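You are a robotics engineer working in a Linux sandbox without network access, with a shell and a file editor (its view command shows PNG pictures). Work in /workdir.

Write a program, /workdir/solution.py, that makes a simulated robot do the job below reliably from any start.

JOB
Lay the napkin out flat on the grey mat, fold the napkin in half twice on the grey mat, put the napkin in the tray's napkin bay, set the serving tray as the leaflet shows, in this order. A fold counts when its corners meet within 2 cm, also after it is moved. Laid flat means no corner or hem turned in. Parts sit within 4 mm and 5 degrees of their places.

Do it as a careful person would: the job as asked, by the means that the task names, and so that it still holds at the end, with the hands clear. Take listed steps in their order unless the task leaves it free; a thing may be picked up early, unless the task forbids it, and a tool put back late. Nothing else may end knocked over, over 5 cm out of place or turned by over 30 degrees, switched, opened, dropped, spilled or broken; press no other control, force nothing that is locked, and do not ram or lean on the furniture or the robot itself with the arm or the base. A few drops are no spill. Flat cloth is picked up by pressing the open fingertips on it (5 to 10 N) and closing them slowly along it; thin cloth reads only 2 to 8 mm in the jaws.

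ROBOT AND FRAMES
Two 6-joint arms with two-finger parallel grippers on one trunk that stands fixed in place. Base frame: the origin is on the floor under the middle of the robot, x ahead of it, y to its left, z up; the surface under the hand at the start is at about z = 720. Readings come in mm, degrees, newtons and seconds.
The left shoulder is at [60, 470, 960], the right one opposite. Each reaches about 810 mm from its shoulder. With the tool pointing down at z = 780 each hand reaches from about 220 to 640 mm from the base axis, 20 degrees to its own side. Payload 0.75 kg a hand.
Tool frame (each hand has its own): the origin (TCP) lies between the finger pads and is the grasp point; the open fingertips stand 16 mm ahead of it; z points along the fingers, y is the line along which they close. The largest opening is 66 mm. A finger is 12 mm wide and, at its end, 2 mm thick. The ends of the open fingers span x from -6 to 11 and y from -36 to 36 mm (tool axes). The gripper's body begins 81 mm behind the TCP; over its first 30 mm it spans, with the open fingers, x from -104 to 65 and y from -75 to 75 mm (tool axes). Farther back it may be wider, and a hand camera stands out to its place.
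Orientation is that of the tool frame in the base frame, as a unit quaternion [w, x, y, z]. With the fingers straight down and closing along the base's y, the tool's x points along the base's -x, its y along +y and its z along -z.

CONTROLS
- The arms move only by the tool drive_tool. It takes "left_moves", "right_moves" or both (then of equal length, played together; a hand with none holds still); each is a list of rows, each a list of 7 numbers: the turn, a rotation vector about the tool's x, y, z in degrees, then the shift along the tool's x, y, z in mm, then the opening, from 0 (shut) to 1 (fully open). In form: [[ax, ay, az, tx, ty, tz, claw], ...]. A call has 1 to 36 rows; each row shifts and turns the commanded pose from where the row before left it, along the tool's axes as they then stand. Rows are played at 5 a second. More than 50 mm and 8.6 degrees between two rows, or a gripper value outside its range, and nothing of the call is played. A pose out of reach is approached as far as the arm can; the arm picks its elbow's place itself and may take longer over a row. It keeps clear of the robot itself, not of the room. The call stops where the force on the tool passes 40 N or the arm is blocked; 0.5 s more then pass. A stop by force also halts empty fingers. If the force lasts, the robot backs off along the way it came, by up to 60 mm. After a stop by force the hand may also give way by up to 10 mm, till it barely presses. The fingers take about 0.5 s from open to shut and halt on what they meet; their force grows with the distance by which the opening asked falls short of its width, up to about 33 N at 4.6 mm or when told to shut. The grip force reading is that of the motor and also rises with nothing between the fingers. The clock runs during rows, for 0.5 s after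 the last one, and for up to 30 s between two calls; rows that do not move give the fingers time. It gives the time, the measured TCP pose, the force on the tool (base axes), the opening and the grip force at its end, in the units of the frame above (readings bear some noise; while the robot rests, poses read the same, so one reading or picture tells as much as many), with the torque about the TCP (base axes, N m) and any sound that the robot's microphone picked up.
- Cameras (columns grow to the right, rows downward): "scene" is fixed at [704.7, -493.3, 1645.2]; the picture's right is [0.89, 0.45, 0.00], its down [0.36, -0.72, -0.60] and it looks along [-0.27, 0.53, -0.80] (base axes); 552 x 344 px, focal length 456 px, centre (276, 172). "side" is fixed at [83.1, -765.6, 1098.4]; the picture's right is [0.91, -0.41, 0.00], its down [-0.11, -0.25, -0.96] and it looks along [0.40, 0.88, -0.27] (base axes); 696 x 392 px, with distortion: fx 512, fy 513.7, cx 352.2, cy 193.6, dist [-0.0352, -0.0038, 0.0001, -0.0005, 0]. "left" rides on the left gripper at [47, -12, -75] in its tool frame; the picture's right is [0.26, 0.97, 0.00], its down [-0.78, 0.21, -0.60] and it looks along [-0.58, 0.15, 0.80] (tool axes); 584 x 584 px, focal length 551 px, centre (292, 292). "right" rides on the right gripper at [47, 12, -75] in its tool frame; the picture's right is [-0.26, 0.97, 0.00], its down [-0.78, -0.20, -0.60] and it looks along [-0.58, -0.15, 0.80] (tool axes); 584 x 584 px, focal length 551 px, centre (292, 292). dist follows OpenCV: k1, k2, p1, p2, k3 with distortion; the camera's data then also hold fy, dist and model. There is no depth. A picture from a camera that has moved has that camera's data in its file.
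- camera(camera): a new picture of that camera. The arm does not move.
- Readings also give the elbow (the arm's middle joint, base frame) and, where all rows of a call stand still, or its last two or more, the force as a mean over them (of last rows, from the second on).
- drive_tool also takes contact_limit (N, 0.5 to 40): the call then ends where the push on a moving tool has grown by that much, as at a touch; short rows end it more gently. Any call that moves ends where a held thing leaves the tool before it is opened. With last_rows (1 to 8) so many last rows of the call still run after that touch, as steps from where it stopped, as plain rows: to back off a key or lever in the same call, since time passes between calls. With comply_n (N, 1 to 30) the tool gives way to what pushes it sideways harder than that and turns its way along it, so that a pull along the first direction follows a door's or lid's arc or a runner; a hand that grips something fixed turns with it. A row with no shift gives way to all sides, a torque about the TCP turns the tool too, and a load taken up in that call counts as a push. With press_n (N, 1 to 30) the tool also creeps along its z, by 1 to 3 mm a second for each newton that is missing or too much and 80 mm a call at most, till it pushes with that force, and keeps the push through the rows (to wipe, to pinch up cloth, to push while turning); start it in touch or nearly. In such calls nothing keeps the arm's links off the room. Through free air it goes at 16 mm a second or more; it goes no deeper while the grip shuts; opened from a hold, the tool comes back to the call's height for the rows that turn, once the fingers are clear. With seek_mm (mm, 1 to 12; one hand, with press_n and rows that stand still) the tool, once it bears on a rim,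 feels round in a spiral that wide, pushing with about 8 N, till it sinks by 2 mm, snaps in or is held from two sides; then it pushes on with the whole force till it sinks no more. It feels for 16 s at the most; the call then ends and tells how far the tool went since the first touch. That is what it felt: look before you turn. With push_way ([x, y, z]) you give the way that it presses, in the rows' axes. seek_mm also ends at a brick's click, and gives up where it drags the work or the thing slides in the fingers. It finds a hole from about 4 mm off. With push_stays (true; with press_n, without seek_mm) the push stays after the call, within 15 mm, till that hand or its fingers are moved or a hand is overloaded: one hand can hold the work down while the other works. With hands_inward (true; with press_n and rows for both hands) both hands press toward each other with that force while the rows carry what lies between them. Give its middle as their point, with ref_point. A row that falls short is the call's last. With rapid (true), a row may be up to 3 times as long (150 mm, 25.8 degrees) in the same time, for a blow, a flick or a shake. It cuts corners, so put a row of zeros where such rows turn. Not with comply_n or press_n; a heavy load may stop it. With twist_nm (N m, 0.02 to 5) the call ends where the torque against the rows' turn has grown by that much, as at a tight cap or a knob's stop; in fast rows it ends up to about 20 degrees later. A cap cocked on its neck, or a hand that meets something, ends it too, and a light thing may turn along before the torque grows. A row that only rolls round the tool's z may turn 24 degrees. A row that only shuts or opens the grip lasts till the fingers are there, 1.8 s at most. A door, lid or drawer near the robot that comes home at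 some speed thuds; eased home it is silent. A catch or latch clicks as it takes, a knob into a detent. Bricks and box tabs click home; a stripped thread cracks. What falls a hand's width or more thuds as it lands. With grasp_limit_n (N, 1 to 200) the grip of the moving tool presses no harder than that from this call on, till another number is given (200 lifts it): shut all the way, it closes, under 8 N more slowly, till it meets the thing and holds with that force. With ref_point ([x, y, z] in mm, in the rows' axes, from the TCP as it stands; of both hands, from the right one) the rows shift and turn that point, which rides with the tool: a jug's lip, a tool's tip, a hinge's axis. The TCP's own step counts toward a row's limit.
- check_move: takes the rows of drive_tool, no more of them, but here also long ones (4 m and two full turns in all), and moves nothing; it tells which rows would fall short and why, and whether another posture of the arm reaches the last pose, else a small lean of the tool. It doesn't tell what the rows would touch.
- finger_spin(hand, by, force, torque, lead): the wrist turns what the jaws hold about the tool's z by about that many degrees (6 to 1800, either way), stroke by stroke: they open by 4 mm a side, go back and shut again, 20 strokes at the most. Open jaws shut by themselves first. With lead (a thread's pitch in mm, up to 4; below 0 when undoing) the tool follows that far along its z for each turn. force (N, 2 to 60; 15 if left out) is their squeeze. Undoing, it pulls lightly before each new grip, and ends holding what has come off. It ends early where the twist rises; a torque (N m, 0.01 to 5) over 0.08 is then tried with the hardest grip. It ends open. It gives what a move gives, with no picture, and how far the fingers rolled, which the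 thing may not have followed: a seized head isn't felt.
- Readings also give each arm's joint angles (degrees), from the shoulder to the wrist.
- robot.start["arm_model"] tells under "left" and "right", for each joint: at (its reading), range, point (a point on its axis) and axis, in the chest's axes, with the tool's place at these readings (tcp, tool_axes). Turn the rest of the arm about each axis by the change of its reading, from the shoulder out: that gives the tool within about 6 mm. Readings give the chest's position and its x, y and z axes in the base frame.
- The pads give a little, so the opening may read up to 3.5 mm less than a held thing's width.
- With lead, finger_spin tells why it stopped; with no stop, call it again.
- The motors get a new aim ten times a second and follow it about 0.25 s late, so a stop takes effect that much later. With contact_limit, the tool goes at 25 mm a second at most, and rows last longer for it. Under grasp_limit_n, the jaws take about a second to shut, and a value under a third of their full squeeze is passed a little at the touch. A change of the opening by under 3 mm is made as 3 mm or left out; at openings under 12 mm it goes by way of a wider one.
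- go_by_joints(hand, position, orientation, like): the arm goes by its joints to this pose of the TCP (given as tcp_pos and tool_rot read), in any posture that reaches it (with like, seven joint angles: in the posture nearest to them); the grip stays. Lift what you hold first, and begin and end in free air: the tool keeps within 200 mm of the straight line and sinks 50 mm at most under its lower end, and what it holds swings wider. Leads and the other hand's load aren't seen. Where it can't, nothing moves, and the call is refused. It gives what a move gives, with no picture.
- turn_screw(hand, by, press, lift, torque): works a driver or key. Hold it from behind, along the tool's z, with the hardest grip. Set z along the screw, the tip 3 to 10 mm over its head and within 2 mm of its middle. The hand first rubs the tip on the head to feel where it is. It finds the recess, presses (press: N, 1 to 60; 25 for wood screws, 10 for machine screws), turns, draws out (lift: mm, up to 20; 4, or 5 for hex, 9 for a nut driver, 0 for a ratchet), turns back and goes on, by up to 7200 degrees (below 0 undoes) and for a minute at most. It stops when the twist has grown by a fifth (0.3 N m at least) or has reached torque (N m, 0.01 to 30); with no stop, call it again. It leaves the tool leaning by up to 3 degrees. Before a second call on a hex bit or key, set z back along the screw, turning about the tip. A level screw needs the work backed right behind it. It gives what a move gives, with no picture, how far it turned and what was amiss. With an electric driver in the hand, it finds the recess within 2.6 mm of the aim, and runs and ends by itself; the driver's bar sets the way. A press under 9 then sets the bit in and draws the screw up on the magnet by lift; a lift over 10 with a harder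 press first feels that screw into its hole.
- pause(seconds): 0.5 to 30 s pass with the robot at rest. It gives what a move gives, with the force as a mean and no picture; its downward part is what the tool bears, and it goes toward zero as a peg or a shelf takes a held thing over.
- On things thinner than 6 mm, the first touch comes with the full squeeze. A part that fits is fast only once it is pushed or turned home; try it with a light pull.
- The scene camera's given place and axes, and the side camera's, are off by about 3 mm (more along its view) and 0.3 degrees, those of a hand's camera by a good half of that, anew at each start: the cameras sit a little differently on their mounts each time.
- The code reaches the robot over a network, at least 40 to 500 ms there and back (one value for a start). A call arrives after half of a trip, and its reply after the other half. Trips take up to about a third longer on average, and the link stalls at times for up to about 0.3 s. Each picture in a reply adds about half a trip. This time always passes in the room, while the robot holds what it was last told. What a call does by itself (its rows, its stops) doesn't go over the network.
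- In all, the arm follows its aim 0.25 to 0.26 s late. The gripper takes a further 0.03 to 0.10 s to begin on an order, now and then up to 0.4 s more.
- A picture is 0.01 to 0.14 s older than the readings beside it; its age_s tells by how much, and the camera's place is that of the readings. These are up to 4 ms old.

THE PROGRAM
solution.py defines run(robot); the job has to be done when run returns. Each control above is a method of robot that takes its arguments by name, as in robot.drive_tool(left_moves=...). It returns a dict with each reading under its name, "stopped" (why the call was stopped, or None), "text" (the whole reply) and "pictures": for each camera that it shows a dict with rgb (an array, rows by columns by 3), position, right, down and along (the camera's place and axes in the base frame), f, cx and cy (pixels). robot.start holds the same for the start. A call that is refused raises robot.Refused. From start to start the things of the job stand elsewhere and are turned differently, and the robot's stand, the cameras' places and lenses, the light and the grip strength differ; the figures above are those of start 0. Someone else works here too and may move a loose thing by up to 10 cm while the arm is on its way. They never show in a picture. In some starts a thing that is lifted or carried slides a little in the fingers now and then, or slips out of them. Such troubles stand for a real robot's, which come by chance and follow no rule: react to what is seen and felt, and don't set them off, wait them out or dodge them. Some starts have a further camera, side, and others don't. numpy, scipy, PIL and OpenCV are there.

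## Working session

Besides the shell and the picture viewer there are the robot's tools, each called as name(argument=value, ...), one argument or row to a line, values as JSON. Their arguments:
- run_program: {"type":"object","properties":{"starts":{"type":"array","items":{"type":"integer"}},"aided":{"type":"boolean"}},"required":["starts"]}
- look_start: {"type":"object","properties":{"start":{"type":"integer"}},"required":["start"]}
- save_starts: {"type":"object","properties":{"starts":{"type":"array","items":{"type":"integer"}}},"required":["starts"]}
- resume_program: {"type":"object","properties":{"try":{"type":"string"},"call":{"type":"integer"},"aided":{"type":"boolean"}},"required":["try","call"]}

Start 0 reads:
time: 0.0
left_tcp_pos: [306.9, 175.7, 1069.4]
left_tool_rot: [-0.004, 0.002, 1.0, 0.006]
left_force: [-0.4, -0.5, 0.3]
left_ft_torque: [-0.02, 0.03, -0.02]
left_grip_width: 66.1
left_grip_force: 0.1
left_joint angles: [50.0, 5.4, 0.0, 81.5, -0.1, 93.9, 49.8]
left_elbow: [115.9, 403.1, 1252.9]
right_tcp_pos: [336.1, -105.5, 1010.2]
right_tool_rot: [-0.005, -0.001, 1.0, -0.006]
right_force: [1.3, -0.2, 0.2]
right_ft_torque: [0.01, 0.0, -0.01]
right_grip_width: 66.1
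right_grip_force: 0.2
right_joint angles: [52.8, 20.5, 0.0, 71.4, 0.1, 89.0, 52.6]
right_elbow: [157.0, -342.0, 1220.1]
chest position: [-0.0, -0.2, 960.0]
chest axes: [[1.0, -0.0004, 0.0], [0.0004, 1.0, 0.0], [0.0, 0.0, 1.0]]
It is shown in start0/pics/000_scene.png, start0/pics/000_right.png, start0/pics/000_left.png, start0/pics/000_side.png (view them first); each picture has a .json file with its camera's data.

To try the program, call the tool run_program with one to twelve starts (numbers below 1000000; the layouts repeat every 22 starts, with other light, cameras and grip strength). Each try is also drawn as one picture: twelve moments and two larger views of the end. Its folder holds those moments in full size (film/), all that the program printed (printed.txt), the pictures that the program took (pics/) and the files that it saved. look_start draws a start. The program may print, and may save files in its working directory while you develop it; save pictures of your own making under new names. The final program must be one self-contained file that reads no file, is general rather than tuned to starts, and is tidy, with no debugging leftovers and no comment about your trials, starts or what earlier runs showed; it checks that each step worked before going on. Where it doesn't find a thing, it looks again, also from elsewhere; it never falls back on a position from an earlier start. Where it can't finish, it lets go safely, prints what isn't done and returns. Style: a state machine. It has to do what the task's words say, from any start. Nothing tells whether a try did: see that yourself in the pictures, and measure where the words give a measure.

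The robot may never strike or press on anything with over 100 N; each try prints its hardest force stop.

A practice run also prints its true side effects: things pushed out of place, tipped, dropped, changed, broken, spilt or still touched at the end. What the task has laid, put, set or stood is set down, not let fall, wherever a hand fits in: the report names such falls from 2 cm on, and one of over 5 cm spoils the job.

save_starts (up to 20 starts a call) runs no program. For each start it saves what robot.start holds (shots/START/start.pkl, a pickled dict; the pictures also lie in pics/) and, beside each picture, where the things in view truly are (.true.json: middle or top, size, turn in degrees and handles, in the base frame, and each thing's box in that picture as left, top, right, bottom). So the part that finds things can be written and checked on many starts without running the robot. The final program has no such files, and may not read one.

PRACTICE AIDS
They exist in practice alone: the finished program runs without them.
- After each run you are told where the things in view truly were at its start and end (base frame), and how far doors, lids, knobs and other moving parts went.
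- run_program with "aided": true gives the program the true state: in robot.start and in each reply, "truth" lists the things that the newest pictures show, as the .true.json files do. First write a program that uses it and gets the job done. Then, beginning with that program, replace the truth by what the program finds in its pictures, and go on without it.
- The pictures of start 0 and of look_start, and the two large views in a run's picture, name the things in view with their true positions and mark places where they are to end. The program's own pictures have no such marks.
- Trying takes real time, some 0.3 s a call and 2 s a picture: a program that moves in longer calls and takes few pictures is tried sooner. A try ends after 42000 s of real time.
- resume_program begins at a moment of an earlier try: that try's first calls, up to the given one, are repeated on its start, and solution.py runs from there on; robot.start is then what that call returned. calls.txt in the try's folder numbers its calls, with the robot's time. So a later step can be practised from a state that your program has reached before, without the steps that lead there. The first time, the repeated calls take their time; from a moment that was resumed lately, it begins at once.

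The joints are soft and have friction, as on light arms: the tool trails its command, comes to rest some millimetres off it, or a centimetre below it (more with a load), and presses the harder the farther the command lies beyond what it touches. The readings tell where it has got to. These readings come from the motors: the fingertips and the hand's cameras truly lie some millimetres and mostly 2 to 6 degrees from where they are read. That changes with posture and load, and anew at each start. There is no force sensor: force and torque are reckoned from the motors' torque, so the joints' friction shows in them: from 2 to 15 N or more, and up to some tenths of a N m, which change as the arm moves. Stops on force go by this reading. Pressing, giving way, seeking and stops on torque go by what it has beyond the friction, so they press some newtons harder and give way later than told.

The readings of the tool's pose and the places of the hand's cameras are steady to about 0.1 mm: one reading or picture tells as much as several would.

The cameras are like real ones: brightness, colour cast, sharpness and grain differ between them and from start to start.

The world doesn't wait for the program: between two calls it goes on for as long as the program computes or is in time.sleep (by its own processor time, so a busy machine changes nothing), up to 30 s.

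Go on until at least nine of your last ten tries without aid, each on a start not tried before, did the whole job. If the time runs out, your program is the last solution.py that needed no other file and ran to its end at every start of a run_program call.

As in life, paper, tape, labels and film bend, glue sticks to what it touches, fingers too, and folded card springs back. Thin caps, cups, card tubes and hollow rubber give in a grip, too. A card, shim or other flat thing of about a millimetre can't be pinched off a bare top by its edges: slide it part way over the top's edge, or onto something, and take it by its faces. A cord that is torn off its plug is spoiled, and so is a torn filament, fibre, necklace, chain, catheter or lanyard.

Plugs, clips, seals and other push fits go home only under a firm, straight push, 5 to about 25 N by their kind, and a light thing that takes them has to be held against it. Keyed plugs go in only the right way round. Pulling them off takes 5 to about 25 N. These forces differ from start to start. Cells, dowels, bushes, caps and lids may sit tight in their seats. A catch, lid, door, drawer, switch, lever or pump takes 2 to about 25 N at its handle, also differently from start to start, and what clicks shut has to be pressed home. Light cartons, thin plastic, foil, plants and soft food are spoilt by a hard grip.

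```bash
cd /workdir; ls -laR . | head -50; cat start0/pics/*.json; nproc; free -g; python3 -c "import numpy, scipy, cv2, PIL; print(numpy.__version__, scipy.__version__, cv2.__version__, PIL.__version__)"; python3 --version; pip list 2>/dev/null
```

```text
.:
total 16
drwxr-xr-x  4 agent agent 4096 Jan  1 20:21 .
drwxr-xr-x 22 root  root  4096 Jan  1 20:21 ..
drwxr-xr-x  2 agent agent 4096 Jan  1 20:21 pics
drwxr-xr-x  3 agent agent 4096 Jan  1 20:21 start0

./pics:
total 8
drwxr-xr-x 2 agent agent 4096 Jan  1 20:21 .
drwxr-xr-x 4 agent agent 4096 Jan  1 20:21 ..

./start0:
total 12
drwxr-xr-x 3 agent agent 4096 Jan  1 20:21 .
drwxr-xr-x 4 agent agent 4096 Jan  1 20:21 ..
drwxr-xr-x 2 agent agent 4096 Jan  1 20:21 pics

./start0/pics:
total 1656
drwxr-xr-x 2 agent agent   4096 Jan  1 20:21 .
drwxr-xr-x 3 agent agent   4096 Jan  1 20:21 ..
-rw-r--r-- 1 agent agent    196 Jan  1  1970 000_left.json
-rw-r--r-- 1 agent agent 517201 Jan  1  1970 000_left.png
-rw-r--r-- 1 agent agent    198 Jan  1  1970 000_right.json
-rw-r--r-- 1 agent agent 402492 Jan  1  1970 000_right.png
-rw-r--r-- 1 agent agent    196 Jan  1  1970 000_scene.json
-rw-r--r-- 1 agent agent 330871 Jan  1  1970 000_scene.png
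-rw-r--r-- 1 agent agent    275 Jan  1  1970 000_side.json
-rw-r--r-- 1 agent agent 413004 Jan  1  1970 000_side.png
{"position": [260.7, 162.6, 1144.9], "right": [-0.2527, 0.9675, 0.0144], "down": [0.7807, 0.1951, 0.5937], "along": [0.5716, 0.1612, -0.8045], "f": 550.6, "cx": 292.0, "cy": 292.0, "age_s": 0.032}{"position": [289.7, -91.9, 1085.4], "right": [0.2538, 0.9672, -0.0135], "down": [0.7828, -0.1972, 0.5901], "along": [0.5681, -0.1604, -0.8072], "f": 550.6, "cx": 292.0, "cy": 292.0, "age_s": 0.029}{"position": [704.7, -493.3, 1645.2], "right": [0.8927, 0.4507, 0.0], "down": [0.3618, -0.7165, -0.5964], "along": [-0.2688, 0.5324, -0.8027], "f": 455.5, "cx": 276.0, "cy": 172.0, "age_s": 0.079}{"position": [83.1, -765.6, 1098.4], "right": [0.9116, -0.4112, 0.0], "down": [-0.1107, -0.2454, -0.9631], "along": [0.396, 0.8779, -0.2692], "f": 512.0, "cx": 352.2, "cy": 193.6, "fy": 513.7, "dist": [-0.0352, -0.0038, 0.0001, -0.0005, 0], "model": "radial", "age_s": 0.088}2
               total        used        free      shared  buff/cache   available
Mem:               3           0           3           0           0           3
Swap:              0           0           0
2.3.5 1.16.1 4.12.0 12.3.0
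Python 3.13.15
```

View /workdir/start0/pics/000_scene.png

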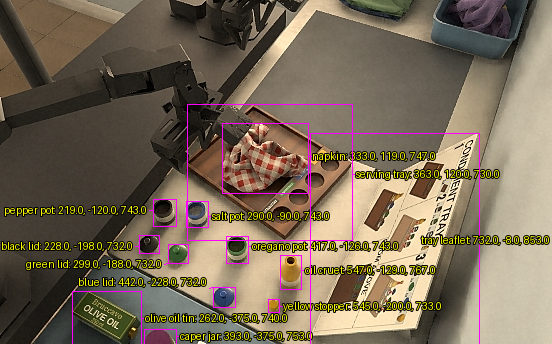

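View /workdir/start0/pics/000_right.png

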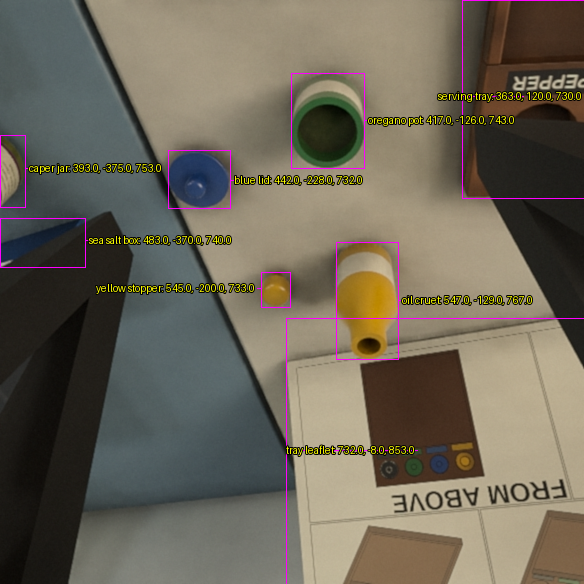

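View /workdir/start0/pics/000_left.png

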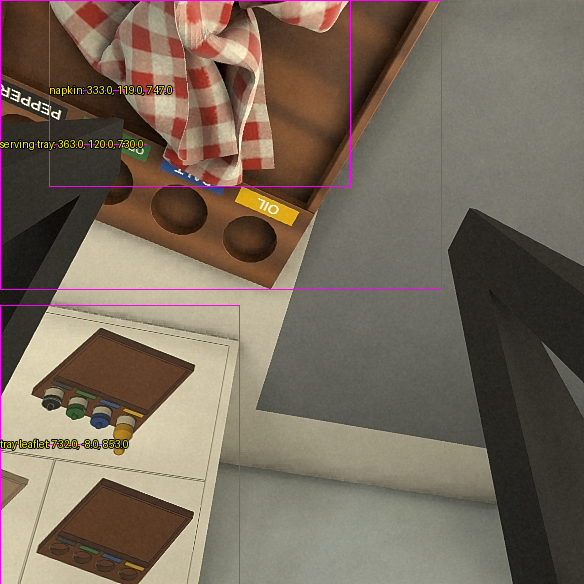

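View /workdir/start0/pics/000_side.png

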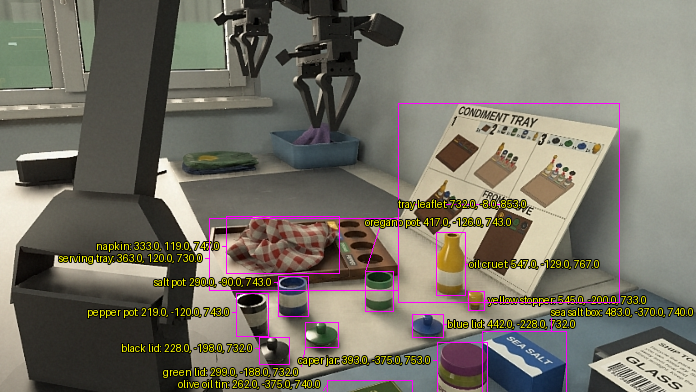

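save_starts(
  starts=[0,1,2,3,4,5,6,7,8,9,10,11,12,13,14,15,16,17,18,19],
)

```text
shots/0: start.pkl, pics/000_scene.true.json, pics/000_right.true.json, pics/000_left.true.json, pics/000_side.true.json
shots/1: start.pkl, pics/000_scene.true.json, pics/000_right.true.json, pics/000_left.true.json, pics/000_side.true.json
shots/2: start.pkl, pics/000_scene.true.json, pics/000_right.true.json, pics/000_left.true.json, pics/000_side.true.json
shots/3: start.pkl, pics/000_scene.true.json, pics/000_right.true.json, pics/000_left.true.json, pics/000_side.true.json
shots/4: start.pkl, pics/000_scene.true.json, pics/000_right.true.json, pics/000_left.true.json, pics/000_side.true.json
shots/5: start.pkl, pics/000_scene.true.json, pics/000_right.true.json, pics/000_left.true.json, pics/000_side.true.json
shots/6: start.pkl, pics/000_scene.true.json, pics/000_right.true.json, pics/000_left.true.json, pics/000_side.true.json
shots/7: start.pkl, pics/000_scene.true.json, pics/000_right.true.json, pics/000_left.true.json, pics/000_side.true.json
shots/8: start.pkl, pics/000_scene.true.json, pics/000_right.true.json, pics/000_left.true.json, pics/000_side.true.json
shots/9: start.pkl, pics/000_scene.true.json, pics/000_right.true.json, pics/000_left.true.json, pics/000_side.true.json
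shots/10: start.pkl, pics/000_scene.true.json, pics/000_right.true.json, pics/000_left.true.json, pics/000_side.true.json
shots/11: start.pkl, pics/000_scene.true.json, pics/000_right.true.json, pics/000_left.true.json, pics/000_side.true.json
shots/12: start.pkl, pics/000_scene.true.json, pics/000_right.true.json, pics/000_left.true.json, pics/000_side.true.json
shots/13: start.pkl, pics/000_scene.true.json, pics/000_right.true.json, pics/000_left.true.json, pics/000_side.true.json
shots/14: start.pkl, pics/000_scene.true.json, pics/000_right.true.json, pics/000_left.true.json, pics/000_side.true.json
shots/15: start.pkl, pics/000_scene.true.json, pics/000_right.true.json, pics/000_left.true.json, pics/000_side.true.json
shots/16: start.pkl, pics/000_scene.true.json, pics/000_right.true.json, pics/000_left.true.json, pics/000_side.true.json
shots/17: start.pkl, pics/000_scene.true.json, pics/000_right.true.json, pics/000_left.true.json, pics/000_side.true.json
shots/18: start.pkl, pics/000_scene.true.json, pics/000_right.true.json, pics/000_left.true.json, pics/000_side.true.json
shots/19: start.pkl, pics/000_scene.true.json, pics/000_right.true.json, pics/000_left.true.json, pics/000_side.true.json
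```

```bash
cd /workdir; ls shots/0 shots/0/pics; cat shots/0/pics/000_scene.true.json; echo; python3 -c "
import pickle
d=pickle.load(open('shots/0/start.pkl','rb'))
for k,v in d.items():
    if k=='pictures':
        for c,p in v.items(): print(c,{kk:(vv if kk!='rgb' else vv.shape) for kk,vv in p.items()})
    else: print(k,':',v)
"
```

```text
shots/0:
pics
start.pkl

shots/0/pics:
000_left.json
000_left.png
000_left.true.json
000_right.json
000_right.png
000_right.true.json
000_scene.json
000_scene.png
000_scene.true.json
000_side.json
000_side.png
000_side.true.json
{"time_s": 0.0, "things": [{"name": "napkin", "centre": [333.0, 119.0, 747.0], "corners": [[364.0, 22.0, 734.0], [442.0, 194.0, 727.0], [267.0, 235.0, 727.0], [263.0, 62.0, 727.0]], "top_z": 803.0, "own_corners": [[267.0, 235.0, 727.0], [263.0, 62.0, 727.0], [325.0, 111.0, 797.0], [442.0, 194.0, 727.0]], "lies_open": 0.21, "box": [222, 123, 308, 193]}, {"name": "grey mat", "top": [468.0, 520.0, 720.0], "size": [560.0, 540.0], "yaw": -90.0}, {"name": "serving tray", "centre": [363.0, 120.0, 730.0], "size": [270.0, 330.0, 20.0], "yaw": -102.0, "tilt": 0, "foot_top_z": [720.0, 740.0], "box": [187, 104, 352, 240]}, {"name": "oil cruet", "centre": [547.0, -129.0, 767.0], "size": [44.0, 44.0, 95.0], "yaw": -163.0, "tilt": 0, "foot_top_z": [720.0, 815.0], "box": [280, 255, 301, 289]}, {"name": "yellow stopper", "centre": [545.0, -200.0, 733.0], "size": [23.0, 23.0, 26.0], "yaw": -137.0, "tilt": 0, "foot_top_z": [720.0, 746.0], "box": [268, 299, 279, 312]}, {"name": "salt pot", "centre": [290.0, -90.0, 743.0], "size": [44.0, 44.0, 46.0], "yaw": 93.0, "tilt": 0, "foot_top_z": [720.0, 766.0], "box": [186, 201, 208, 227]}, {"name": "blue lid", "centre": [442.0, -228.0, 732.0], "size": [44.0, 44.0, 25.0], "yaw": -61.0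, "tilt": 0, "foot_top_z": [720.0, 745.0], "box": [213, 287, 235, 307]}, {"name": "oregano pot", "centre": [417.0, -126.0, 743.0], "size": [44.0, 44.0, 46.0], "yaw": -5.0, "tilt": 0, "foot_top_z": [720.0, 766.0], "box": [226, 236, 248, 263]}, {"name": "green lid", "centre": [299.0, -188.0, 732.0], "size": [44.0, 44.0, 25.0], "yaw": -81.0, "tilt": 0, "foot_top_z": [720.0, 745.0], "box": [168, 244, 188, 263]}, {"name": "pepper pot", "centre": [219.0, -120.0, 743.0], "size": [44.0, 44.0, 46.0], "yaw": 157.0, "tilt": 0, "foot_top_z": [720.0, 766.0], "box": [153, 199, 176, 226]}, {"name": "black lid", "centre": [228.0, -198.0, 732.0], "size": [44.0, 44.0, 25.0], "yaw": -110.0, "tilt": 0, "foot_top_z": [720.0, 745.0], "box": [139, 235, 159, 253]}, {"name": "caper jar", "centre": [393.0, -375.0, 753.0], "size": [52.0, 52.0, 65.0], "yaw": -90.0, "tilt": 0, "foot_top_z": [720.0, 785.0], "box": [144, 329, 176, 344]}, {"name": "olive oil tin", "centre": [262.0, -375.0, 740.0], "size": [133.0, 54.0, 40.0], "yaw": 0.0, "tilt": 0, "foot_top_z": [720.0, 760.0], "box": [72, 291, 141, 344]}, {"name": "sea salt box", "centre": [483.0, -370.0, 740.0], "size": [80.0, 54.0, 40.0], "yaw": -86.0, "tilt": 0, "foot_top_z": [720.0, 760.0]}, {"name": "tray leaflet", "centre": [732.0, -8.0, 853.0], "size": [420.0, 193.0, 265.0], "yaw": -90.0, "tilt": 0, "foot_top_z": [720.0, 985.0], "box": [310, 133, 479, 344]}]}
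stopped : None
text : time: 0.0
left_tcp_pos: [306.9, 175.7, 1069.4]
left_tool_rot: [-0.004, 0.002, 1.0, 0.006]
left_force: [-0.4, -0.5, 0.3]
left_ft_torque: [-0.02, 0.03, -0.02]
left_grip_width: 66.1
left_grip_force: 0.1
left_joint angles: [50.0, 5.4, 0.0, 81.5, -0.1, 93.9, 49.8]
left_elbow: [115.9, 403.1, 1252.9]
right_tcp_pos: [336.1, -105.5, 1010.2]
right_tool_rot: [-0.005, -0.001, 1.0, -0.006]
right_force: [1.3, -0.2, 0.2]
right_ft_torque: [0.01, 0.0, -0.01]
right_grip_width: 66.1
right_grip_force: 0.2
right_joint angles: [52.8, 20.5, 0.0, 71.4, 0.1, 89.0, 52.6]
right_elbow: [157.0, -342.0, 1220.1]
chest position: [-0.0, -0.2, 960.0]
chest axes: [[1.0, -0.0004, 0.0], [0.0004, 1.0, 0.0], [0.0, 0.0, 1.0]]
time : 0.0
left_tcp_pos : [306.9, 175.7, 1069.4]
left_tool_rot : [-0.004, 0.002, 1.0, 0.006]
left_force : [-0.4, -0.5, 0.3]
left_ft_torque : [-0.02, 0.03, -0.02]
left_grip_width : 66.1
left_grip_force : 0.1
left_joint angles : [50.0, 5.4, 0.0, 81.5, -0.1, 93.9, 49.8]
left_elbow : [115.9, 403.1, 1252.9]
right_tcp_pos : [336.1, -105.5, 1010.2]
right_tool_rot : [-0.005, -0.001, 1.0, -0.006]
right_force : [1.3, -0.2, 0.2]
right_ft_torque : [0.01, 0.0, -0.01]
right_grip_width : 66.1
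right_grip_force : 0.2
right_joint angles : [52.8, 20.5, 0.0, 71.4, 0.1, 89.0, 52.6]
right_elbow : [157.0, -342.0, 1220.1]
chest position : [-0.0, -0.2, 960.0]
chest axes : [[1.0, -0.0004, 0.0], [0.0004, 1.0, 0.0], [0.0, 0.0, 1.0]]
scene {'position': array([ 704.7, -493.3, 1645.2]), 'right': array([0.8927, 0.4507, 0.    ]), 'down': array([ 0.3618, -0.7165, -0.5964]), 'along': array([-0.2688,  0.5324, -0.8027]), 'f': 455.5, 'cx': 276.0, 'cy': 172.0, 'age_s': 0.079, 'rgb': (344, 552, 3)}
right {'position': array([ 289.7,  -91.9, 1085.4]), 'right': array([ 0.2538,  0.9672, -0.0135]), 'down': array([ 0.7828, -0.1972,  0.5901]), 'along': array([ 0.5681, -0.1604, -0.8072]), 'f': 550.6, 'cx': 292.0, 'cy': 292.0, 'age_s': 0.029, 'rgb': (584, 584, 3)}
left {'position': array([ 260.7,  162.6, 1144.9]), 'right': array([-0.2527,  0.9675,  0.0144]), 'down': array([0.7807, 0.1951, 0.5937]), 'along': array([ 0.5716,  0.1612, -0.8045]), 'f': 550.6, 'cx': 292.0, 'cy': 292.0, 'age_s': 0.032, 'rgb': (584, 584, 3)}
side {'position': array([  83.1, -765.6, 1098.4]), 'right': array([ 0.9116, -0.4112,  0.    ]), 'down': array([-0.1107, -0.2454, -0.9631]), 'along': array([ 0.396 ,  0.8779, -0.2692]), 'f': 512.0, 'cx': 352.2, 'cy': 193.6, 'fy': 513.7, 'dist': array([-0.0352, -0.0038,  0.0001, -0.0005,  0.    ]), 'model': 'radial', 'age_s': 0.088, 'rgb': (392, 696, 3)}
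arm_model : {'left': {'at': [50.04, 5.42, 0.0, 81.48, -0.08, 93.9, 49.84], 'range': [[-175.0, 175.0], [-104.0, 70.0], [0.0, 0.0], [2.0, 178.0], [-175.0, 175.0], [-105.0, 126.0], [-175.0, 175.0]], 'point': [[60.0, 470.0, -48.1], [60.0, 470.0, 0.0], [60.0, 470.0, 0.0], [116.3, 402.9, 293.0], [244.5, 249.8, 303.9], [308.6, 173.2, 309.3], [307.8, 174.4, 204.6]], 'axis': [[0.0, 0.0, -1.0], [0.7665, 0.6422, 0.0], [0.0, 0.0, 0.0], [0.7665, 0.6422, 0.0], [-0.6413, 0.7654, -0.0542], [0.7665, 0.6423, 0.0014], [0.0079, -0.0116, 0.9999]], 'slides': [False, False, False, False, False, False, False], 'tcp': [307.1, 175.5, 109.6], 'tool_axes': [[-1.0, 0.0026, 0.0071], [0.0026, 0.9999, 0.0116], [-0.0071, 0.0116, -0.9999]]}, 'right': {'at': [52.84, 20.53, 0.0, 71.41, 0.09, 89.04, 52.63], 'range': [[-175.0, 175.0], [-104.0, 70.0], [0.0, 0.0], [2.0, 178.0], [-175.0, 175.0], [-105.0, 126.0], [-175.0, 175.0]], 'point': [[60.0, -470.0, -48.0], [60.0, -470.0, 0.0], [60.0, -470.0, 0.0], [157.2, -341.7, 260.1], [278.0, -182.4, 253.3], [338.3, -102.7, 249.9], [337.1, -104.1, 145.1]], 'axis': [[0.0, 0.0, 1.0], [-0.797, 0.604, 0.0], [0.0, 0.0, 0.0], [-0.797, 0.604, 0.0], [0.6037, 0.7965, -0.034], [-0.7969, 0.6041, 0.0016], [-0.0117, -0.0127, -0.9999]], 'slides': [False, False, False, False, False, False, False], 'tcp': [336.1, -105.3, 50.1], 'tool_axes': [[-0.9999, -0.0028, 0.0109], [-0.0029, 0.9999, -0.0127], [-0.0109, -0.0127, -0.9999]]}}
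```

save_starts(
  starts=[20,21,22,23,24,25,26,27,28,29,30,31,32,33,34,35,36,37,38,39],
)

```text
shots/20: start.pkl, pics/000_scene.true.json, pics/000_right.true.json, pics/000_left.true.json, pics/000_side.true.json
shots/21: start.pkl, pics/000_scene.true.json, pics/000_right.true.json, pics/000_left.true.json, pics/000_side.true.json
shots/22: start.pkl, pics/000_scene.true.json, pics/000_right.true.json, pics/000_left.true.json, pics/000_side.true.json
shots/23: start.pkl, pics/000_scene.true.json, pics/000_right.true.json, pics/000_left.true.json, pics/000_side.true.json
shots/24: start.pkl, pics/000_scene.true.json, pics/000_right.true.json, pics/000_left.true.json, pics/000_side.true.json
shots/25: start.pkl, pics/000_scene.true.json, pics/000_right.true.json, pics/000_left.true.json, pics/000_side.true.json
shots/26: start.pkl, pics/000_scene.true.json, pics/000_right.true.json, pics/000_left.true.json, pics/000_side.true.json
shots/27: start.pkl, pics/000_scene.true.json, pics/000_right.true.json, pics/000_left.true.json, pics/000_side.true.json
shots/28: start.pkl, pics/000_scene.true.json, pics/000_right.true.json, pics/000_left.true.json, pics/000_side.true.json
shots/29: start.pkl, pics/000_scene.true.json, pics/000_right.true.json, pics/000_left.true.json, pics/000_side.true.json
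shots/30: start.pkl, pics/000_scene.true.json, pics/000_right.true.json, pics/000_left.true.json, pics/000_side.true.json
shots/31: start.pkl, pics/000_scene.true.json, pics/000_right.true.json, pics/000_left.true.json, pics/000_side.true.json
shots/32: start.pkl, pics/000_scene.true.json, pics/000_right.true.json, pics/000_left.true.json, pics/000_side.true.json
shots/33: start.pkl, pics/000_scene.true.json, pics/000_right.true.json, pics/000_left.true.json, pics/000_side.true.json
shots/34: start.pkl, pics/000_scene.true.json, pics/000_right.true.json, pics/000_left.true.json, pics/000_side.true.json
shots/35: start.pkl, pics/000_scene.true.json, pics/000_right.true.json, pics/000_left.true.json, pics/000_side.true.json
shots/36: start.pkl, pics/000_scene.true.json, pics/000_right.true.json, pics/000_left.true.json, pics/000_side.true.json
shots/37: start.pkl, pics/000_scene.true.json, pics/000_right.true.json, pics/000_left.true.json, pics/000_side.true.json
shots/38: start.pkl, pics/000_scene.true.json, pics/000_right.true.json, pics/000_left.true.json, pics/000_side.true.json
shots/39: start.pkl, pics/000_scene.true.json, pics/000_right.true.json, pics/000_left.true.json, pics/000_side.true.json
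```

```bash
cd /workdir; mkdir -p tools view; cat > tools/mont.py <<'E'
import pickle,numpy as np,cv2,sys
def load(s): return pickle.load(open(f'/workdir/shots/{s}/start.pkl','rb'))
def mont(ims,cols,path,scale=1):
    h=max(i.shape[0] for i in ims);w=max(i.shape[1] for i in ims)
    rows=(len(ims)+cols-1)//cols
    M=np.zeros((rows*h,cols*w,3),np.uint8)
    for k,i in enumerate(ims):
        M[k//cols*h:k//cols*h+i.shape[0],k%cols*w:k%cols*w+i.shape[1]]=i
    if scale!=1: M=cv2.resize(M,None,fx=scale,fy=scale,interpolation=cv2.INTER_AREA if scale<1 else cv2.INTER_CUBIC)
    cv2.imwrite(path,M[...,::-1])
def lab(i,t):
    i=i.copy();cv2.putText(i,str(t),(5,20),0,0.7,(255,255,0),2);return i
E
python3 -c "
import sys;sys.path.insert(0,'tools')
from mont import *
for g in range(2):
    mont([lab(load(s)['pictures']['scene']['rgb'],s) for s in range(g*12,g*12+12)],3,f'view/scenes{g}.png')
import json
for s in range(40):
    d=load(s);t=json.load(open(f'shots/{s}/pics/000_scene.true.json'))['things']
    T={x['name']:x for x in t}
    print(s,list(d['pictures']),d['pictures']['scene']['position'],d['pictures']['scene']['f'],'mat',T.get('grey mat'),'tray',T['serving tray']['centre'],T['serving tray']['size'],T['serving tray']['yaw'],'nap',T['napkin']['centre'],T['napkin']['lies_open'])
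"
```

```text
0 ['scene', 'right', 'left', 'side'] [ 704.7 -493.3 1645.2] 455.5 mat {'name': 'grey mat', 'top': [468.0, 520.0, 720.0], 'size': [560.0, 540.0], 'yaw': -90.0} tray [363.0, 120.0, 730.0] [270.0, 330.0, 20.0] -102.0 nap [333.0, 119.0, 747.0] 0.21
1 ['scene', 'right', 'left', 'side'] [ 212.5 -663.9 1614.9] 375.1 mat {'name': 'grey mat', 'top': [518.0, 370.0, 720.0], 'size': [560.0, 540.0], 'yaw': -90.0} tray [437.0, -3.0, 730.0] [270.0, 330.0, 20.0] -96.0 nap [408.0, -7.0, 747.0] 0.21
2 ['scene', 'right', 'left', 'side'] [-259.4 -995.2 2185.4] 472.6 mat {'name': 'grey mat', 'top': [518.0, 370.0, 720.0], 'size': [560.0, 540.0], 'yaw': -90.0} tray [405.0, 19.0, 730.0] [270.0, 330.0, 20.0] -85.0 nap [377.0, 9.0, 747.0] 0.21
3 ['scene', 'right', 'left', 'side'] [ -51.4 -704.4 2090.5] 472.6 mat {'name': 'grey mat', 'top': [568.0, 320.0, 720.0], 'size': [560.0, 540.0], 'yaw': -90.0} tray [489.0, -79.0, 730.0] [270.0, 330.0, 20.0] -96.0 nap [459.0, -83.0, 747.0] 0.21
4 ['scene', 'right', 'left', 'side'] [ 187.9 -805.3 1468.5] 472.6 mat {'name': 'grey mat', 'top': [568.0, 320.0, 720.0], 'size': [560.0, 540.0], 'yaw': -90.0} tray [456.0, -64.0, 730.0] [270.0, 330.0, 20.0] -89.0 nap [427.0, -72.0, 747.0] 0.21
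5 ['scene', 'right', 'left', 'side'] [ 296.1 -622.1 1500. ] 463.3 mat {'name': 'grey mat', 'top': [568.0, 520.0, 720.0], 'size': [560.0, 540.0], 'yaw': -90.0} tray [442.0, 171.0, 730.0] [270.0, 330.0, 20.0] -87.0 nap [413.0, 162.0, 747.0] 0.21
6 ['scene', 'right', 'left', 'side'] [ -10.7 -324.9 1803.9] 393.0 mat {'name': 'grey mat', 'top': [518.0, 370.0, 720.0], 'size': [560.0, 540.0], 'yaw': -90.0} tray [385.0, -20.0, 730.0] [270.0, 330.0, 20.0] -89.0 nap [356.0, -28.0, 747.0] 0.21
7 ['scene', 'right', 'left', 'side'] [  96.3 -834.3 1918.9] 472.6 mat {'name': 'grey mat', 'top': [518.0, 370.0, 720.0], 'size': [560.0, 540.0], 'yaw': -90.0} tray [412.0, 0.0, 730.0] [270.0, 330.0, 20.0] -97.0 nap [382.0, -4.0, 747.0] 0.21
8 ['scene', 'right', 'left', 'side'] [  61.5 -212.8 1810.8] 334.9 mat {'name': 'grey mat', 'top': [518.0, 570.0, 720.0], 'size': [560.0, 540.0], 'yaw': -90.0} tray [441.0, 173.0, 730.0] [270.0, 330.0, 20.0] -85.0 nap [412.0, 164.0, 747.0] 0.21
9 ['scene', 'right', 'left', 'side'] [ 660.5 -942.  1785.6] 472.6 mat {'name': 'grey mat', 'top': [568.0, 420.0, 720.0], 'size': [560.0, 540.0], 'yaw': -90.0} tray [480.0, 34.0, 730.0] [270.0, 330.0, 20.0] -90.0 nap [452.0, 27.0, 747.0] 0.21
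10 ['scene', 'right', 'left', 'side'] [-177.1 -538.6 1811.8] 472.6 mat {'name': 'grey mat', 'top': [518.0, 570.0, 720.0], 'size': [560.0, 540.0], 'yaw': -90.0} tray [423.0, 203.0, 730.0] [270.0, 330.0, 20.0] -98.0 nap [393.0, 200.0, 747.0] 0.21
11 ['scene', 'right', 'left', 'side'] [  605.5 -1310.7  1867.2] 472.6 mat {'name': 'grey mat', 'top': [568.0, 420.0, 720.0], 'size': [560.0, 540.0], 'yaw': -90.0} tray [483.0, 54.0, 730.0] [270.0, 330.0, 20.0] -89.0 nap [454.0, 46.0, 747.0] 0.21
12 ['scene', 'right', 'left', 'side'] [ 132.4 -807.1 1424.5] 421.1 mat {'name': 'grey mat', 'top': [568.0, 320.0, 720.0], 'size': [560.0, 540.0], 'yaw': -90.0} tray [500.0, -50.0, 730.0] [270.0, 330.0, 20.0] -96.0 nap [470.0, -55.0, 747.0] 0.21
13 ['scene', 'right', 'left', 'side'] [  744.  -1091.9  1522.6] 472.6 mat {'name': 'grey mat', 'top': [568.0, 420.0, 720.0], 'size': [560.0, 540.0], 'yaw': -90.0} tray [484.0, 20.0, 730.0] [270.0, 330.0, 20.0] -94.0 nap [455.0, 15.0, 747.0] 0.21
14 ['scene', 'right', 'left', 'side'] [  84.3 -594.3 2101.5] 456.2 mat {'name': 'grey mat', 'top': [568.0, 420.0, 720.0], 'size': [560.0, 540.0], 'yaw': -90.0} tray [444.0, 77.0, 730.0] [270.0, 330.0, 20.0] -95.0 nap [415.0, 73.0, 747.0] 0.21
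15 ['scene', 'right', 'left', 'side'] [ 149.4 -373.3 1777.4] 381.0 mat {'name': 'grey mat', 'top': [568.0, 420.0, 720.0], 'size': [560.0, 540.0], 'yaw': -90.0} tray [493.0, 75.0, 730.0] [270.0, 330.0, 20.0] -103.0 nap [463.0, 75.0, 747.0] 0.21
16 ['scene', 'right', 'left', 'side'] [ 682.5 -670.8 1634.5] 472.6 mat {'name': 'grey mat', 'top': [518.0, 370.0, 720.0], 'size': [560.0, 540.0], 'yaw': -90.0} tray [416.0, 41.0, 730.0] [270.0, 330.0, 20.0] -106.0 nap [386.0, 42.0, 747.0] 0.21
17 ['scene', 'right', 'left', 'side'] [ 600.6 -613.  1626.3] 456.6 mat {'name': 'grey mat', 'top': [468.0, 420.0, 720.0], 'size': [560.0, 540.0], 'yaw': -90.0} tray [383.0, 30.0, 730.0] [270.0, 330.0, 20.0] -104.0 nap [353.0, 30.0, 747.0] 0.21
18 ['scene', 'right', 'left', 'side'] [ 201.9 -649.7 1492.5] 414.4 mat {'name': 'grey mat', 'top': [468.0, 520.0, 720.0], 'size': [560.0, 540.0], 'yaw': -90.0} tray [379.0, 175.0, 730.0] [270.0, 330.0, 20.0] -81.0 nap [352.0, 164.0, 747.0] 0.21
19 ['scene', 'right', 'left', 'side'] [ 295.5 -601.7 1528.8] 420.5 mat {'name': 'grey mat', 'top': [568.0, 520.0, 720.0], 'size': [560.0, 540.0], 'yaw': -90.0} tray [450.0, 149.0, 730.0] [270.0, 330.0, 20.0] -97.0 nap [420.0, 146.0, 747.0] 0.21
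20 ['scene', 'right', 'left', 'side'] [ 449.2 -850.8 1463. ] 450.1 mat {'name': 'grey mat', 'top': [518.0, 370.0, 720.0], 'size': [560.0, 540.0], 'yaw': -90.0} tray [433.0, -13.0, 730.0] [270.0, 330.0, 20.0] -100.0 nap [404.0, -15.0, 747.0] 0.21
21 ['scene', 'right', 'left', 'side'] [ 533.8  894.2 1746.4] 298.0 mat {'name': 'grey mat', 'top': [568.0, 420.0, 720.0], 'size': [560.0, 540.0], 'yaw': -90.0} tray [439.0, 90.0, 730.0] [270.0, 330.0, 20.0] -87.0 nap [411.0, 82.0, 747.0] 0.21
22 ['scene', 'right', 'left', 'side'] [ 562.  -373.8 1789.6] 417.6 mat {'name': 'grey mat', 'top': [468.0, 520.0, 720.0], 'size': [560.0, 540.0], 'yaw': -90.0} tray [363.0, 120.0, 730.0] [270.0, 330.0, 20.0] -102.0 nap [333.0, 119.0, 747.0] 0.21
23 ['scene', 'right', 'left', 'side'] [ 112.6  957.4 1535.5] 472.6 mat {'name': 'grey mat', 'top': [518.0, 370.0, 720.0], 'size': [560.0, 540.0], 'yaw': -90.0} tray [437.0, -3.0, 730.0] [270.0, 330.0, 20.0] -96.0 nap [408.0, -8.0, 747.0] 0.22
24 ['scene', 'right', 'left', 'side'] [ 245.  -758.4 1512.7] 472.6 mat {'name': 'grey mat', 'top': [518.0, 370.0, 720.0], 'size': [560.0, 540.0], 'yaw': -90.0} tray [405.0, 19.0, 730.0] [270.0, 330.0, 20.0] -85.0 nap [377.0, 9.0, 747.0] 0.21
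25 ['scene', 'right', 'left', 'side'] [ 313.5 -921.4 1481.5] 452.1 mat {'name': 'grey mat', 'top': [568.0, 320.0, 720.0], 'size': [560.0, 540.0], 'yaw': -90.0} tray [489.0, -79.0, 730.0] [270.0, 330.0, 20.0] -96.0 nap [459.0, -83.0, 747.0] 0.21
26 ['scene', 'right', 'left', 'side'] [   33.8 -1086.7  1618.2] 472.6 mat {'name': 'grey mat', 'top': [568.0, 320.0, 720.0], 'size': [560.0, 540.0], 'yaw': -90.0} tray [456.0, -64.0, 730.0] [270.0, 330.0, 20.0] -89.0 nap [427.0, -72.0, 747.0] 0.21
27 ['scene', 'right', 'left', 'side'] [  84.2 1119.9 1491. ] 454.6 mat {'name': 'grey mat', 'top': [568.0, 520.0, 720.0], 'size': [560.0, 540.0], 'yaw': -90.0} tray [442.0, 171.0, 730.0] [270.0, 330.0, 20.0] -87.0 nap [413.0, 162.0, 747.0] 0.21
28 ['scene', 'right', 'left', 'side'] [ 127.  -771.6 1455.5] 472.6 mat {'name': 'grey mat', 'top': [518.0, 370.0, 720.0], 'size': [560.0, 540.0], 'yaw': -90.0} tray [385.0, -20.0, 730.0] [270.0, 330.0, 20.0] -89.0 nap [356.0, -28.0, 747.0] 0.21
29 ['scene', 'right', 'left', 'side'] [ -348.1 -1617.9  2243.9] 472.6 mat {'name': 'grey mat', 'top': [518.0, 370.0, 720.0], 'size': [560.0, 540.0], 'yaw': -90.0} tray [412.0, 0.0, 730.0] [270.0, 330.0, 20.0] -97.0 nap [382.0, -4.0, 747.0] 0.21
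30 ['scene', 'right', 'left', 'side'] [  46.8 1149.5 1529.4] 472.6 mat {'name': 'grey mat', 'top': [518.0, 570.0, 720.0], 'size': [560.0, 540.0], 'yaw': -90.0} tray [440.0, 174.0, 730.0] [270.0, 330.0, 20.0] -85.0 nap [412.0, 164.0, 747.0] 0.21
31 ['scene', 'right', 'left', 'side'] [ 687.4  873.8 1733.6] 280.0 mat {'name': 'grey mat', 'top': [568.0, 420.0, 720.0], 'size': [560.0, 540.0], 'yaw': -90.0} tray [480.0, 34.0, 730.0] [270.0, 330.0, 20.0] -90.0 nap [452.0, 27.0, 747.0] 0.21
32 ['scene', 'right', 'left', 'side'] [ -59.6 1099.1 1490.7] 472.6 mat {'name': 'grey mat', 'top': [518.0, 570.0, 720.0], 'size': [560.0, 540.0], 'yaw': -90.0} tray [423.0, 203.0, 730.0] [270.0, 330.0, 20.0] -98.0 nap [393.0, 200.0, 747.0] 0.21
33 ['scene', 'right', 'left', 'side'] [ -52.2  961.6 1430.4] 472.6 mat {'name': 'grey mat', 'top': [568.0, 420.0, 720.0], 'size': [560.0, 540.0], 'yaw': -90.0} tray [483.0, 54.0, 730.0] [270.0, 330.0, 20.0] -89.0 nap [454.0, 46.0, 747.0] 0.21
34 ['scene', 'right', 'left', 'side'] [  19.4 -948.  1795.7] 472.6 mat {'name': 'grey mat', 'top': [568.0, 320.0, 720.0], 'size': [560.0, 540.0], 'yaw': -90.0} tray [500.0, -51.0, 730.0] [270.0, 330.0, 20.0] -96.0 nap [470.0, -55.0, 747.0] 0.21
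35 ['scene', 'right', 'left', 'side'] [ 190.8 -718.6 1429.2] 472.6 mat {'name': 'grey mat', 'top': [568.0, 420.0, 720.0], 'size': [560.0, 540.0], 'yaw': -90.0} tray [484.0, 20.0, 730.0] [270.0, 330.0, 20.0] -94.0 nap [455.0, 15.0, 747.0] 0.21
36 ['scene', 'right', 'left', 'side'] [ 142.7 -628.1 1622.6] 390.6 mat {'name': 'grey mat', 'top': [568.0, 420.0, 720.0], 'size': [560.0, 540.0], 'yaw': -90.0} tray [444.0, 77.0, 730.0] [270.0, 330.0, 20.0] -95.0 nap [415.0, 73.0, 747.0] 0.21
37 ['scene', 'right', 'left', 'side'] [ 291.4 -582.5 1656.9] 374.5 mat {'name': 'grey mat', 'top': [568.0, 420.0, 720.0], 'size': [560.0, 540.0], 'yaw': -90.0} tray [493.0, 75.0, 730.0] [270.0, 330.0, 20.0] -103.0 nap [463.0, 75.0, 747.0] 0.21
38 ['scene', 'right', 'left', 'side'] [  45.8  952.6 1502.5] 464.3 mat {'name': 'grey mat', 'top': [518.0, 370.0, 720.0], 'size': [560.0, 540.0], 'yaw': -90.0} tray [416.0, 41.0, 730.0] [270.0, 330.0, 20.0] -106.0 nap [386.0, 42.0, 747.0] 0.21
39 ['scene', 'right', 'left', 'side'] [ 230.9 -701.8 1517.2] 408.2 mat {'name': 'grey mat', 'top': [468.0, 420.0, 720.0], 'size': [560.0, 540.0], 'yaw': -90.0} tray [383.0, 30.0, 730.0] [270.0, 330.0, 20.0] -104.0 nap [353.0, 30.0, 747.0] 0.21
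```

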